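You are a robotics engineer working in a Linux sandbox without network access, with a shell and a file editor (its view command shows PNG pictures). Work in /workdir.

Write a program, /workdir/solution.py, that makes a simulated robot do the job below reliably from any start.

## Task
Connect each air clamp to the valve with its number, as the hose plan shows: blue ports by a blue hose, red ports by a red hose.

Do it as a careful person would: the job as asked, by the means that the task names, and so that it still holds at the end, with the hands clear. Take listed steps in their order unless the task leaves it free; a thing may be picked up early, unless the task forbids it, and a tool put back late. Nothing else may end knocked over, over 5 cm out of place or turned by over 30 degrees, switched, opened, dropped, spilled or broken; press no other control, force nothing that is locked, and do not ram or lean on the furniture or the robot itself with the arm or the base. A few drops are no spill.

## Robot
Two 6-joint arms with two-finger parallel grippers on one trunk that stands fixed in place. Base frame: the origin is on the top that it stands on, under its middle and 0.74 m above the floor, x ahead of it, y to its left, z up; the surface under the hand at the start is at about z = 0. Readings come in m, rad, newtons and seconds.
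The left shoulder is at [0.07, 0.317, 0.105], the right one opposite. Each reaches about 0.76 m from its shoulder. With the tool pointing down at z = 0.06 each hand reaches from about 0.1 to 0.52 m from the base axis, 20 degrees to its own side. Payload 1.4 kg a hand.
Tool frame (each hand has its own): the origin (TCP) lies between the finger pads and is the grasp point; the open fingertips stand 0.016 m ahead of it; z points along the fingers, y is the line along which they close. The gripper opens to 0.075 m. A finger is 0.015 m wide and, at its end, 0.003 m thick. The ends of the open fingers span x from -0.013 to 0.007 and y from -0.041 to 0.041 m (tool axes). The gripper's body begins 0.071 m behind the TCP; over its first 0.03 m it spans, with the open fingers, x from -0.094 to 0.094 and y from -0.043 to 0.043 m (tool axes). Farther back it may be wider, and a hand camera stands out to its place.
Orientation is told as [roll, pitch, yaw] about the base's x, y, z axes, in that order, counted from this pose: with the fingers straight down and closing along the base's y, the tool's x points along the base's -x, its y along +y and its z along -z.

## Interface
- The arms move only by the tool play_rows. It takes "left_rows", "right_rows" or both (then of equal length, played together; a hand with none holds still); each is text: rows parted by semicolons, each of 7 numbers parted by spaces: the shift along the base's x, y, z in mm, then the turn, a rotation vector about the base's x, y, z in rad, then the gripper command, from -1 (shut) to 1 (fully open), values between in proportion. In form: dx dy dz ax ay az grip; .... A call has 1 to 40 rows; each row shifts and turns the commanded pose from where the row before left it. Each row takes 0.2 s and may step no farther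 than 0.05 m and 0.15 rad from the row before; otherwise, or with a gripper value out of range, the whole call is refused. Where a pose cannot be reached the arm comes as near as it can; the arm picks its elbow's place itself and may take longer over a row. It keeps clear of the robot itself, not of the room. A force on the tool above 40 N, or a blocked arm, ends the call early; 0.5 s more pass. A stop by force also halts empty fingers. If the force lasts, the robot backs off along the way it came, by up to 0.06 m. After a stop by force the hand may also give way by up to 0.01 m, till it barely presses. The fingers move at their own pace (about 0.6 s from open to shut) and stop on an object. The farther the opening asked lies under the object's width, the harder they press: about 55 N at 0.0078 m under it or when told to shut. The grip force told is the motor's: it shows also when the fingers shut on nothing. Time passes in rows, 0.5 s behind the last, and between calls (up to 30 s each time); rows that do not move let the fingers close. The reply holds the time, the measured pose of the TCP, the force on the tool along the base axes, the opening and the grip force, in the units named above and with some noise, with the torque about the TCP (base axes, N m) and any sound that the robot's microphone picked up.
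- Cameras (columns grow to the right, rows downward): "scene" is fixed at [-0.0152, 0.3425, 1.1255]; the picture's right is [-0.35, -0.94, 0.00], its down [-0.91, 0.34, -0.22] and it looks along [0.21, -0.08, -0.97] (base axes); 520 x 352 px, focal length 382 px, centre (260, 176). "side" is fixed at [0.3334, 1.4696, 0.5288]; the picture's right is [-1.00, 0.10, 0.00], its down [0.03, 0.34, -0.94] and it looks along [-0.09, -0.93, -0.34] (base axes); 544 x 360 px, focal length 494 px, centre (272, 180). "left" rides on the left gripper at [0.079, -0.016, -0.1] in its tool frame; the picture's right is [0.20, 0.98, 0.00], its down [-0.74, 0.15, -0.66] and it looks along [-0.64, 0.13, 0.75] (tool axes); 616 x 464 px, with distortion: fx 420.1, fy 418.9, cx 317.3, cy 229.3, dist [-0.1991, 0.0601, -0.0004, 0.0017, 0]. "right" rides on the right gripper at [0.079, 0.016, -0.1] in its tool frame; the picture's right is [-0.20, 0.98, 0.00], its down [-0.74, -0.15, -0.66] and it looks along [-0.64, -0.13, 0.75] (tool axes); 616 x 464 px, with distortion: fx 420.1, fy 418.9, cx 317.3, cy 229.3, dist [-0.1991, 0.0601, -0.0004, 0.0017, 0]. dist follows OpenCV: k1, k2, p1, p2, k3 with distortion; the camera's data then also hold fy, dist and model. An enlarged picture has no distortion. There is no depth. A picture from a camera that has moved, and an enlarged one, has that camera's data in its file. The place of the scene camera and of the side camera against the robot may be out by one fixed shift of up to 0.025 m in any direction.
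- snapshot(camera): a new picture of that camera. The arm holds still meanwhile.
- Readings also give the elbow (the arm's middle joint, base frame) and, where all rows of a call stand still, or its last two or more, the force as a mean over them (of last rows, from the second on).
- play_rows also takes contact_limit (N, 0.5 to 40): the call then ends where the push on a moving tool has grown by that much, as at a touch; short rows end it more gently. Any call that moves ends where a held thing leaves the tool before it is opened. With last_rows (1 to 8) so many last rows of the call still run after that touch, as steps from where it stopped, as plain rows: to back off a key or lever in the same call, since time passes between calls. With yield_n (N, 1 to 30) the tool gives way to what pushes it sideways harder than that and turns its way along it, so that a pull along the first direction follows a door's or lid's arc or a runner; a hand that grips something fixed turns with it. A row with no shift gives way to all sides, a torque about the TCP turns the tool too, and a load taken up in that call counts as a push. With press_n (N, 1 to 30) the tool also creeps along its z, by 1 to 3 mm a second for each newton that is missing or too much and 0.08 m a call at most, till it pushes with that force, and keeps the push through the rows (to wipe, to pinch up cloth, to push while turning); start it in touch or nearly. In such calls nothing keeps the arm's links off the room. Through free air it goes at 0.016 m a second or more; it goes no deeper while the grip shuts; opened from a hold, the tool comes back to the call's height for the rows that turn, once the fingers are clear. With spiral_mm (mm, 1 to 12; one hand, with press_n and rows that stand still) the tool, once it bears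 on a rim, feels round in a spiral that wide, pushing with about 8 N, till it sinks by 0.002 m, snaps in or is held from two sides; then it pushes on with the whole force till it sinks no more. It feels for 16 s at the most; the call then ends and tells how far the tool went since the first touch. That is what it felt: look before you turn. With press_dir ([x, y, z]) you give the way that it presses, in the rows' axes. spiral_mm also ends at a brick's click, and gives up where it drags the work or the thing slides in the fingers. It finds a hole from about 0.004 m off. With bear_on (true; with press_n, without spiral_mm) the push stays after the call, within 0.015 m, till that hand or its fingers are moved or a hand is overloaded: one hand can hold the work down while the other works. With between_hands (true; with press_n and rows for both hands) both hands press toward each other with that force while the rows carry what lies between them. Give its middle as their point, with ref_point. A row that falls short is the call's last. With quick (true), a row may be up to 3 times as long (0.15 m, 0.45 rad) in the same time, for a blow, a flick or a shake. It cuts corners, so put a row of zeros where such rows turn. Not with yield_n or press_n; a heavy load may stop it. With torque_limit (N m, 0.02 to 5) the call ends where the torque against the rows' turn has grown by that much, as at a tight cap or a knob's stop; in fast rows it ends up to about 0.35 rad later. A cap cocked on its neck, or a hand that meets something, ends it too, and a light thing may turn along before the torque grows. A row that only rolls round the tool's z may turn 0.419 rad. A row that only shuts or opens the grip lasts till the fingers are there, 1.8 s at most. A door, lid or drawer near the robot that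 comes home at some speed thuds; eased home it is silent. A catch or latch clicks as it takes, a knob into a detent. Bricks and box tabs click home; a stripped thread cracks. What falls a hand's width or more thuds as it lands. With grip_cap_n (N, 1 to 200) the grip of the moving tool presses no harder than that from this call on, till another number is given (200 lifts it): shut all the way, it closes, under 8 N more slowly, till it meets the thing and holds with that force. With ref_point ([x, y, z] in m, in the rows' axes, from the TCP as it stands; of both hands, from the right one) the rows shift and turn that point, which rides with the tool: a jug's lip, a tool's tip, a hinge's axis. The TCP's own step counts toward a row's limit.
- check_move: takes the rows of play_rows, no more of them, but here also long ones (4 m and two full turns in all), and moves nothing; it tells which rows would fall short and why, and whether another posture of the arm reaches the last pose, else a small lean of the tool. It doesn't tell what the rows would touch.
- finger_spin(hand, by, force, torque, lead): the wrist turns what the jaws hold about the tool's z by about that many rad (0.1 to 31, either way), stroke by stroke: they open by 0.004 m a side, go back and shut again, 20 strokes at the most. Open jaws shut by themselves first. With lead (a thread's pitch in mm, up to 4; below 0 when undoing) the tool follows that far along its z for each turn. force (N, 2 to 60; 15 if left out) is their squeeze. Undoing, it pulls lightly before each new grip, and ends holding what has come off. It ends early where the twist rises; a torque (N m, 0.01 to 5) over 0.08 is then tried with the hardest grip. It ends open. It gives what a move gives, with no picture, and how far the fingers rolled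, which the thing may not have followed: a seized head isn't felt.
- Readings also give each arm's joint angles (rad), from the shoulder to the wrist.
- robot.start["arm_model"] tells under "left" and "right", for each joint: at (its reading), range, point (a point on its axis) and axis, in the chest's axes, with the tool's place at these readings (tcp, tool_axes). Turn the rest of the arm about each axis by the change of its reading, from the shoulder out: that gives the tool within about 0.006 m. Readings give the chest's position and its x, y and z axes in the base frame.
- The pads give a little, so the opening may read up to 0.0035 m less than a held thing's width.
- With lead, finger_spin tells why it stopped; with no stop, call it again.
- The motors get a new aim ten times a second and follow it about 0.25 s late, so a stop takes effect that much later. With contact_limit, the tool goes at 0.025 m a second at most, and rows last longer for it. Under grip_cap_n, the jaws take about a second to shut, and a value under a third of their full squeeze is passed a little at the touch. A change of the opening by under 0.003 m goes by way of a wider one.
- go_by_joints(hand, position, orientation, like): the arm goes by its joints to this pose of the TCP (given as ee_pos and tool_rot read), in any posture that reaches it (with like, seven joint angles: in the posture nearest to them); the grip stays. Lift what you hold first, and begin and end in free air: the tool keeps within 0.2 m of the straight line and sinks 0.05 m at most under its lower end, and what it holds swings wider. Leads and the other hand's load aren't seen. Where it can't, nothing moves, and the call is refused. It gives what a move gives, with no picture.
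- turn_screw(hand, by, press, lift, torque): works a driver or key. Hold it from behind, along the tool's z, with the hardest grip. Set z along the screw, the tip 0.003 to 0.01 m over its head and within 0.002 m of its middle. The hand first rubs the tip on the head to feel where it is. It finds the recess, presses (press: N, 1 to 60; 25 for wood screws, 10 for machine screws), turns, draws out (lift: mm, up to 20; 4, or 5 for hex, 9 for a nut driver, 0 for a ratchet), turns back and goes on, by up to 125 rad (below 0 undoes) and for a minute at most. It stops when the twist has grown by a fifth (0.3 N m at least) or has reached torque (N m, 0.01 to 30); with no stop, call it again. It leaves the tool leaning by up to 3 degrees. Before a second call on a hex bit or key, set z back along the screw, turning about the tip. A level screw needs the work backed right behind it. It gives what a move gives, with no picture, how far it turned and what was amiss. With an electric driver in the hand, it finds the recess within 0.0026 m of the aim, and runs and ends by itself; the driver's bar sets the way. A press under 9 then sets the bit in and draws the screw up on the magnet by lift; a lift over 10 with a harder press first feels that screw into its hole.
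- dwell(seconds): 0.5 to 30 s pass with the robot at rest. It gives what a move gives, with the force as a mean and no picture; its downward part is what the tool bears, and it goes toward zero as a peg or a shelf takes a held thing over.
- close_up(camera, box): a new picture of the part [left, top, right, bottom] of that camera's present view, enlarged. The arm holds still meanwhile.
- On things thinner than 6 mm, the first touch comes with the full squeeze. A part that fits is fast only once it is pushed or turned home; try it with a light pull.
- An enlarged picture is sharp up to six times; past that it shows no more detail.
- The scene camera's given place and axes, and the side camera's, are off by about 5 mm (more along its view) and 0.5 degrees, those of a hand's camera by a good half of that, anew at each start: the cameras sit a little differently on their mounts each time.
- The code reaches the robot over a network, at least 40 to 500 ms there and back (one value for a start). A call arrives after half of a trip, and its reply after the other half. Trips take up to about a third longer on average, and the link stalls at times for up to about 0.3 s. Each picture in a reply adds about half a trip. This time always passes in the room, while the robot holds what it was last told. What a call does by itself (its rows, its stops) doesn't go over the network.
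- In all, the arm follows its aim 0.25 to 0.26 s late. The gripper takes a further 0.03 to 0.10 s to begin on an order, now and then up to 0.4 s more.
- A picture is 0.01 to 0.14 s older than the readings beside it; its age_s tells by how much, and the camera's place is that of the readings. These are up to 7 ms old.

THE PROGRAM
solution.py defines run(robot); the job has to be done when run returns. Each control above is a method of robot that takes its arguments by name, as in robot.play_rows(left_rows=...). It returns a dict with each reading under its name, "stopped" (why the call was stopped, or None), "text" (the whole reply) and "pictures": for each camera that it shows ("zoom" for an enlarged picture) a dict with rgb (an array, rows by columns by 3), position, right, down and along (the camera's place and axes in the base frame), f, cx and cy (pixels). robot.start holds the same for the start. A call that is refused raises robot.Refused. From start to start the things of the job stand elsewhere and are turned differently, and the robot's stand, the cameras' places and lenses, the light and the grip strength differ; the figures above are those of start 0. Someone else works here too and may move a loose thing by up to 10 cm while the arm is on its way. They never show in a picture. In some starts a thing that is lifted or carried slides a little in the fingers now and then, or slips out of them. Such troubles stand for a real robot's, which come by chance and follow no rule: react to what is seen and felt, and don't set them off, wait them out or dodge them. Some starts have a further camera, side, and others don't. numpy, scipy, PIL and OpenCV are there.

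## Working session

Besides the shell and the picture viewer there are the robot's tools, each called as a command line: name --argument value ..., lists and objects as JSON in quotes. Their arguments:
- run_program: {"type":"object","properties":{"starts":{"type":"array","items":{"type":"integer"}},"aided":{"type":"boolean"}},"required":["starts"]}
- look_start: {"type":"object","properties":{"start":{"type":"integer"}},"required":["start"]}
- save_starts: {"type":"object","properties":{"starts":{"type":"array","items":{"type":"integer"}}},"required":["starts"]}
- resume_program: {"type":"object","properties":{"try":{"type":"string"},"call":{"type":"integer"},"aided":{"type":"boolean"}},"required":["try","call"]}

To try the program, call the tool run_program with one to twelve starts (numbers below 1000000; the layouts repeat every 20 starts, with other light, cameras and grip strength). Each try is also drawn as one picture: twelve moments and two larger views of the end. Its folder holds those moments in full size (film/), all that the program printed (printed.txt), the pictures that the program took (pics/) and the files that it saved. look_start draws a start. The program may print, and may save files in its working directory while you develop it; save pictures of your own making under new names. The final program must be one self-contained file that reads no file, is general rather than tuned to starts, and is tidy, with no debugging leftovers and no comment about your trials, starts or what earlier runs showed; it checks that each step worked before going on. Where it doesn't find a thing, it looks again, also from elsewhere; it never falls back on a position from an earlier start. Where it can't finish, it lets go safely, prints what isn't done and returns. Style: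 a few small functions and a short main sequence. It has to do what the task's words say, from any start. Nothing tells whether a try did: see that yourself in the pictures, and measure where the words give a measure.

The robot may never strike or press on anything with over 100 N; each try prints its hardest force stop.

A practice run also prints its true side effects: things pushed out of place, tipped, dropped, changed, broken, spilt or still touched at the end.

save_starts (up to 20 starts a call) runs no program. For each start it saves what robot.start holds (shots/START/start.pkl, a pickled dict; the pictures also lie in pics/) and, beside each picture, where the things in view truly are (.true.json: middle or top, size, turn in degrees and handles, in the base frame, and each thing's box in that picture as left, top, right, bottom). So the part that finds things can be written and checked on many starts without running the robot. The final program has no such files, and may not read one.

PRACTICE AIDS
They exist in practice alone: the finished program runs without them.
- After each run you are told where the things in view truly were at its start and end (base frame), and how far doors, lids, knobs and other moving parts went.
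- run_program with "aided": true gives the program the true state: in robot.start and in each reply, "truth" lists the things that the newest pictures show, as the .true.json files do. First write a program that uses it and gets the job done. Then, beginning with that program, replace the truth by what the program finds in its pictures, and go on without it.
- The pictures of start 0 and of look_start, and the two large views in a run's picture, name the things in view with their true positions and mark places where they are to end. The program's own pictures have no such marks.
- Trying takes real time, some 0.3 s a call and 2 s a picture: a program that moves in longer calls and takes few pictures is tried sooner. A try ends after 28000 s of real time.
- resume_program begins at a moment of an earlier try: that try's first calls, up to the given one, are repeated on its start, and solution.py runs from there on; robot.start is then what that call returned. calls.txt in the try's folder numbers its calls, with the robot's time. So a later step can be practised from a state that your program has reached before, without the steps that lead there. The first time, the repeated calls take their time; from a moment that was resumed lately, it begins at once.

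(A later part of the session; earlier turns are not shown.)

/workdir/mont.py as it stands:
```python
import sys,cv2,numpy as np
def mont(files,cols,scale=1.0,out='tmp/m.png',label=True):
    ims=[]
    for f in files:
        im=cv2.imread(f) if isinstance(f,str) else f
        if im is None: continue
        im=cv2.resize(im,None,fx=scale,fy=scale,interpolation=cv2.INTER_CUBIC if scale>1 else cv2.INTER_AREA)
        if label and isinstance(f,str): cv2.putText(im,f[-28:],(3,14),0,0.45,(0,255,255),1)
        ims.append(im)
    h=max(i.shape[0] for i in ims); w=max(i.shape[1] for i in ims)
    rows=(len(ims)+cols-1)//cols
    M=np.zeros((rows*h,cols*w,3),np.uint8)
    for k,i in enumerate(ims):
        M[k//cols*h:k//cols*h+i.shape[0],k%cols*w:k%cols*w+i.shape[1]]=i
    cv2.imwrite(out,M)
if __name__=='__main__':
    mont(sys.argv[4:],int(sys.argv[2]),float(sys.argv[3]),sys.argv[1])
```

View /workdir/tmp/m.png

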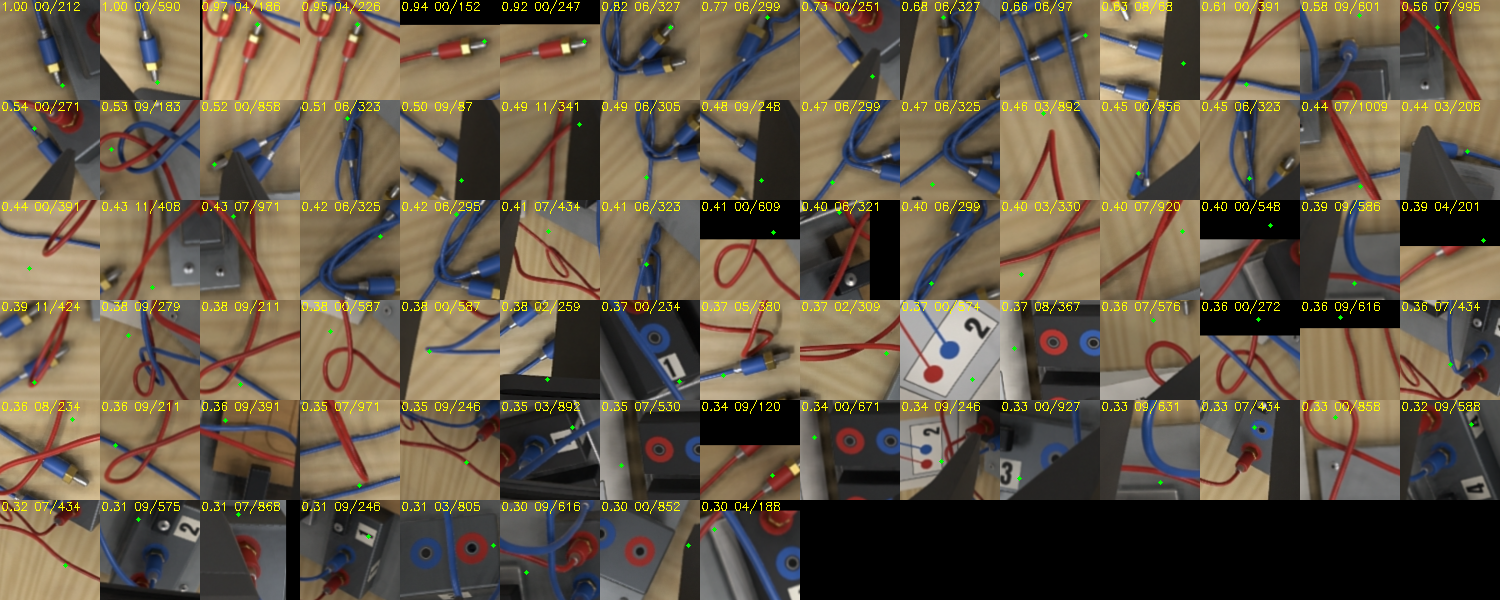

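View /workdir/tmp/m2.png

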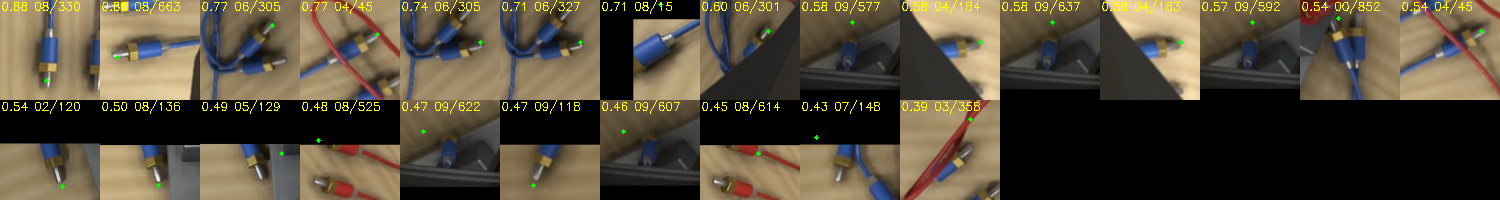

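```bash
cd /workdir && fs=""; for r in runs/034*; do for c in $(grep 'not seen between' $r/log.txt | awk '{print $1}'); do f=$(printf "$r/dbg/%04d_fit.jpg" $c); fs="$fs $f"; grep -h "^ *$c .* held" $r/log.txt | cut -c1-170; done; done; python3 mont.py tmp/m.png 5 0.48 $fs
```

```text
 422  622.7 held [ 5.1 -1.2 17.1] phi 54 was 57 support 0.24 TRUE [0.326, 0.482, 0.042] yaw 78.0 tilt 89 | true-mine [-6.54 -9.06 -7.84] mine -103/88
 455  669.9 held [ 8.6 -1.7 17.5] phi 34 was 57 support 0.20 TRUE [0.271, 0.483, 0.043] yaw 83.0 tilt 91 | true-mine [-3.95 -9.9  -7.87] mine -98/68
  78  145.6 held [-4.29 -0.11  9.15] phi 70 was 57 support 0.02 TRUE [0.414, 0.503, 0.043] yaw 16.0 tilt 89 | true-mine [-13.6   5.3 -10.6] mine -160/102
 156  266.3 held [ 6.6  1.5 11.9] phi -167 was 112 support 0.12 TRUE [0.558, 0.498, 0.043] yaw -17.0 tilt 79 | true-mine [ -6.6   2.3 -14.5] mine 64/158
 145  227.1 held [ 2.5  0.  13.6] phi 57 was 57 support 0.00 TRUE [0.298, 0.507, 0.044] yaw -84.0 tilt 88 | true-mine [ 39.    3.1 -12. ] mine 90/88
 272  387.6 held [-1.8  0.4 10.6] phi 13 was 57 support 0.17 TRUE [0.222, 0.491, 0.047] yaw 102.0 tilt 95 | true-mine [ 3.84 -2.36  0.11] mine -261/44
 285  464.8 held [-5.75  0.63  8.27] phi 77 was 57 support 0.15 TRUE [0.395, 0.494, 0.045] yaw -162.0 tilt 90 | true-mine [  3.  -2. -10.] mine -160/110
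 138  270.9 held [-3.88  0.36  9.4 ] phi 30 was 57 support 0.20 TRUE [0.244, 0.471, 0.049] yaw -64.0 tilt 96 | true-mine [3.84 0.73 2.75] mine -240/57
 648 1246.7 held [ 4.3  0.3 14.7] phi 11 was 57 support 0.04 TRUE [0.164, 0.093, 0.007] yaw 8.0 tilt 90 | true-mine [-182.8   81.6  -39.7] mine -69/45
 153  259.5 held [ 2.5  0.  13.6] phi 57 was 57 support 0.00 TRUE [0.306, 0.506, 0.047] yaw -93.0 tilt 89 | true-mine [44.  -5.8 -3.4] mine 90/86
 425  675.4 held [ 7.9 -2.  17.1] phi 42 was 57 support 0.24 TRUE [0.235, -0.03, 0.007] yaw -19.0 tilt 90 | true-mine [-129.   -13.   -45.9] mine -47/75
 139  211.8 held [ 8.1 -2.2 17. ] phi 49 was 57 support 0.21 TRUE [0.444, 0.48, 0.043] yaw -148.0 tilt 92 | true-mine [-1.39 -4.9  -6.68] mine -155/82
 331  489.1 held [ 9.7  1.  18.1] phi 4 was 57 support 0.10 TRUE [0.482, 0.479, 0.043] yaw -154.0 tilt 90 | true-mine [-0.62 -3.99 -0.96] mine -151/38
```

View /workdir/tmp/m.png

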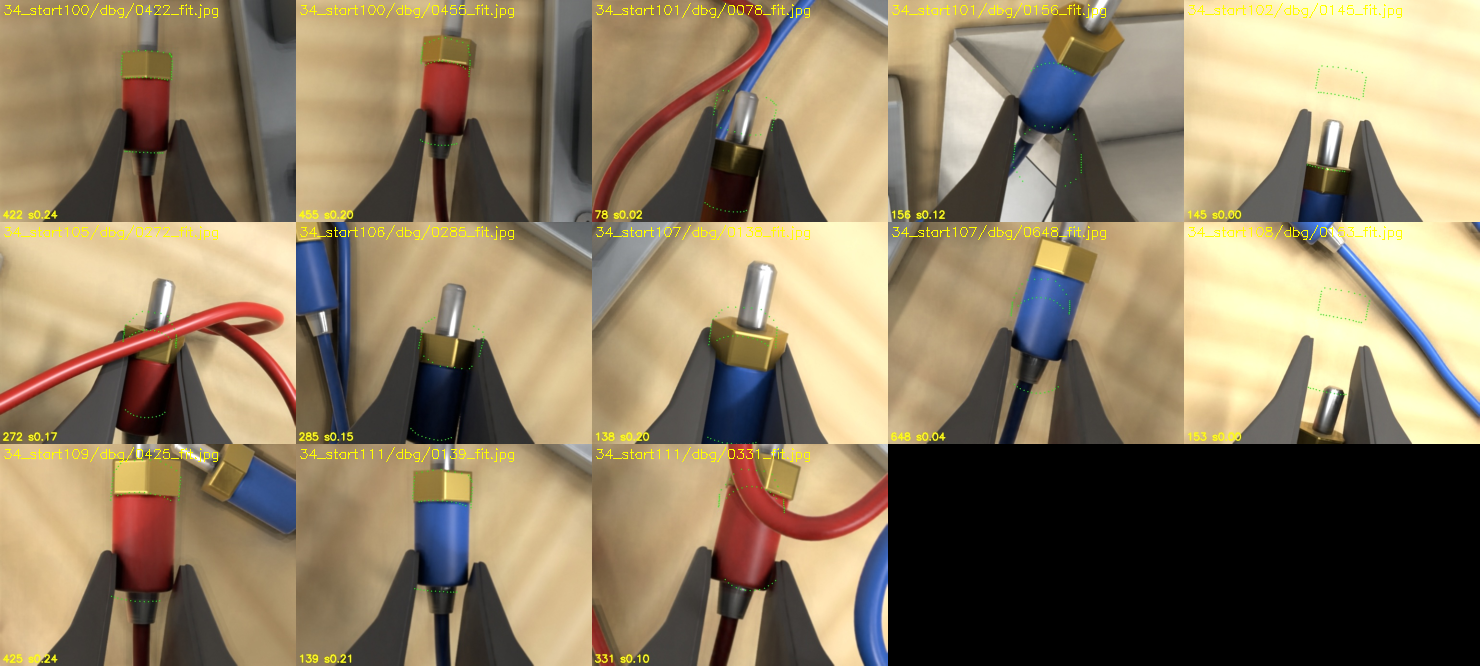

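```bash
cd /workdir && awk '$1>=164 && $1<=203' runs/034_start103/log.txt | cut -c1-230; awk '$1>=207 && $1<=219' runs/034_start100/log.txt | cut -c1-200
```

```text
 164  204.3 standing ('clamp', 1, 'blue') [-1.26 -0.61  0.23] 0.70 [ 19.  128.2  47.4] tilt 3
 164  204.3 ===== ('valve', 1, 'blue')
 165  206.2    . 1 p [-44.5 109.3  86.8] h200 b-53 F [1.3, 0.7, 0.3] M [0.01, -0.01, -0.01] w74.6 g0   
 166  211.8    . 25 p [-153.7  211.5  214.7] h345 b28 F [1.0, -0.1, -1.7] M [-0.03, 0.02, 0.01] w74.6 g0   
 167  211.8 survey b(-202,246,8)-57 b(-168,268,8)-56
 168  214.9    . 6 p [-36.5 248.  216.3] h330 b30 F [0.1, -1.3, -1.0] M [0.0, 0.02, -0.02] w74.6 g0   
 169  214.9 survey b(-202,246,8)-57 b(-168,268,8)-56 b(2,205,8)169
 170  222.3    . 24 p [ -4.5 209.9  55.7] h169 b-42 F [-0.6, 0.1, 1.1] M [-0.02, 0.04, 0.03] w39.6 g0   
 171  222.3 lying [ -3.  205.5   9.7] [-0.98  0.17 -0.03] 0.72 TRUE [0.351, 0.452, 0.007] yaw -94.0 tilt 87 | true-mine [ 13.4  -3.4 -10.1] mine 80/88
 172  224.4    . 3 p [ -6.  207.7  34.3] h170 b-32 F [-1.2, -1.4, -0.1] M [-0.01, -0.01, 0.0] w21.5 g0   
 173  225.2    . 1 p [ -6.6 207.7  35.4] h170 b-32 F [-1.5, -0.4, 0.4] M [0.01, -0.07, -0.02] w21.5 g0   
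 174  226.6    . 1 p [ -7.4 206.7  26.6] h170 b-32 F [-2.1, 0.4, 1.7] M [-0.04, -0.05, 0.01] w22.1 g0 {'contact_limit': 6} stopped in row 1 (left hand): the force on the tool changed by as much as was asked; the c 
 175  227.7    . 1 p [ -8.  206.2  26.8] h170 b-32 F [-1.1, -0.8, 0.8] M [-0.03, 0.0, 0.0] w21.7 g0 {'contact_limit': 9} stopped in row 1 (left hand): the force on the tool changed by as much as was asked; the c 
 176  228.8    . 1 p [ -8.6 205.9  26.5] h170 b-32 F [-1.3, -0.3, 1.2] M [0.01, -0.03, 0.01] w21.7 g0 {'contact_limit': 12} stopped in row 1 (left hand): the force on the tool changed by as much as was asked; the c 
 176  228.8 touch [-1.71 -2.26  5.45] 26.48 skew 0 lean -32 tilt -10
 177  229.8    . 1 p [ -4.7 208.9  29.4] h170 b-32 F [-0.2, -0.1, 3.7] M [-0.02, 0.01, -0.01] w0.1 g45   
 177  229.8 FAILED ('valve', 1, 'blue') the fingers did not close on the plug
 180  230.9    . 1 p [ -6.4 208.2  26.8] h170 b-32 F [0.3, -0.6, 0.1] M [0.02, -0.03, 0.0] w30.0 g0   
 181  231.9    . 2 p [ -8.1 207.4  65.3] h170 b-32 F [-0.3, 0.0, -1.4] M [0.03, -0.02, -0.02] w30.0 g0   
 181  231.9 ===== ('valve', 1, 'blue')
 182  232.9    . 1 p [ -7.7 208.   65.7] h170 b-32 F [-1.4, -0.4, 0.1] M [-0.02, 0.03, -0.04] w74.5 g0   
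 183  237.3    . 19 p [-140.1  216.   217.4] h90 b30 F [0.6, -0.8, 1.2] M [-0.02, 0.02, 0.0] w74.5 g0   
 184  237.3 survey b(-201,244,8)-59 b(-167,265,8)-56
 185  240.5    . 6 p [-19.9 247.3 217.4] h90 b30 F [-1.0, 0.0, -1.9] M [-0.01, -0.02, -0.03] w74.5 g0   
 186  240.5 survey b(-201,244,8)-59 b(-167,265,8)-56 b(-2,201,8)177 r(175,261,8)-91 r(215,261,8)-89
 187  247.5    . 18 p [  3.9 204.7  58.3] h183 b13 F [2.1, 1.6, 2.2] M [-0.02, 0.04, 0.03] w39.7 g0  stopped in row 18 (left hand): the force on the tool passed its limit at 40 N (the reading 
 187  247.5 FAILED ('valve', 1, 'blue') the arm was stopped on its way
 190  248.6    . 1 p [  3.8 204.4  58.3] h183 b13 F [1.5, -0.1, 0.7] M [-0.01, 0.03, 0.04] w29.4 g0   
 191  249.6    . 2 p [  5.  205.   96.1] h182 b8 F [0.0, -0.9, -0.3] M [-0.02, -0.02, -0.01] w29.4 g0   
 191  249.6 ===== ('valve', 1, 'blue')
 192  250.8    . 1 p [  5.4 205.1  97.8] h182 b8 F [-2.5, -1.1, 0.1] M [-0.02, -0.04, -0.03] w75.5 g0   
 193  254.8    . 17 p [-142.   216.   215.7] h90 b30 F [0.3, -0.5, -0.7] M [-0.01, -0.04, 0.01] w75.5 g0   
 194  254.8 survey b(-201,243,8)-59 b(-167,265,8)-57
 195  257.7    . 6 p [-20.8 246.8 218.2] h90 b30 F [-1.8, 0.0, -0.6] M [0.01, 0.02, -0.03] w75.5 g0   
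 196  257.7 survey b(-201,243,8)-59 b(-167,265,8)-57 b(-2,201,8)177 r(175,261,8)-90 r(215,261,8)-86
 197  263.6    . 18 p [  4.2 205.6  58.8] h182 b13 F [0.3, 0.4, 0.4] M [0.04, 0.02, 0.03] w40.1 g0   
 198  263.6 lying [ -4.5 200.9   8.2] [-1.   -0.01  0.03] 0.87 TRUE [0.348, 0.448, 0.007] yaw -89.0 tilt 90 | true-mine [12.  -1.6 -9. ] mine -269/92
 199  267.2    . 10 p [ -0.6 204.2  54.1] h185 b2 F [0.5, -0.7, 0.8] M [-0.03, 0.05, -0.03] w40.1 g0   
 200  267.2 lying [ -4.1 199.7   8.3] [-1.   -0.    0.04] 0.87 TRUE [0.348, 0.448, 0.007] yaw -89.0 tilt 90 | true-mine [11.6 -0.4 -9.1] mine -270/92
 201  271.0    . 10 p [  1.7 202.3  59. ] h185 b15 F [3.2, 1.2, 3.9] M [-0.09, -0.04, 0.02] w40.1 g0  stopped in row 10 (left hand): the force on the tool passed its limit at 40 N (the reading 
 201  271.0 FAILED ('valve', 1, 'blue') the arm was stopped on its way
 207  285.8 standing ('clamp', 1, 'blue') [-0.69 -0.39  0.35] 0.69 [  4.6 123.7  48.4] tilt 2
 207  285.8 ===== ('valve', 1, 'blue')
 208  288.2    . 1 p [-43.5 109.9  88.6] h200 b-49 F [-0.6, 0.7, -1.8] M [0.02, -0.05, 0.01] w75.1 g0   
 209  293.7    . 24 p [-154.1  210.8  221.1] h345 b29 F [0.3, -1.2, -0.2] M [0.04, 0.03, -0.03] w75.1 g0   
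 210  293.7 survey 
 211  297.0    . 6 p [-39.6 244.8 221.8] h330 b30 F [-0.4, -1.1, -0.4] M [0.01, -0.03, -0.03] w75.1 g0   
 212  297.0 survey b(12,202,8)176
 213  300.6    . 7 p [-172.7  343.7  223. ] h360 b29 F [0.4, 0.3, -1.4] M [0.01, -0.05, 0.03] w75.1 g0   
 214  300.6 survey b(12,202,8)176 b(-189,158,8)-94 b(-229,164,8)-97
 215  309.2    . 29 p [ 15.8 203.   55. ] h176 b7 F [-0.5, -0.4, 5.0] M [-0.05, -0.01, 0.1] w39.7 g1   
 216  309.2 lying [ 11.3 203.5   6. ] [-0.97 -0.04 -0.24] 0.81 TRUE [0.362, 0.451, 0.009] yaw -68.0 tilt 78 | true-mine [-4.08 -5.48 -2.07] mine -268/76
 217  311.9    . 3 p [ 11.3 197.1  48.2] h184 b3 F [3.2, 6.2, 26.3] M [-0.31, -0.27, 0.11] w23.3 g2   
 218  313.1    . 2 p [  8.5 192.5  51.2] h185 b3 F [0.8, 2.0, 10.5] M [-0.13, -0.11, 0.0] w23.2 g1  stopped in row 2 (left hand): the force on the tool passed its limit at 44 N (the readings 
 218  313.1 FAILED ('valve', 1, 'blue') the hand met something
```

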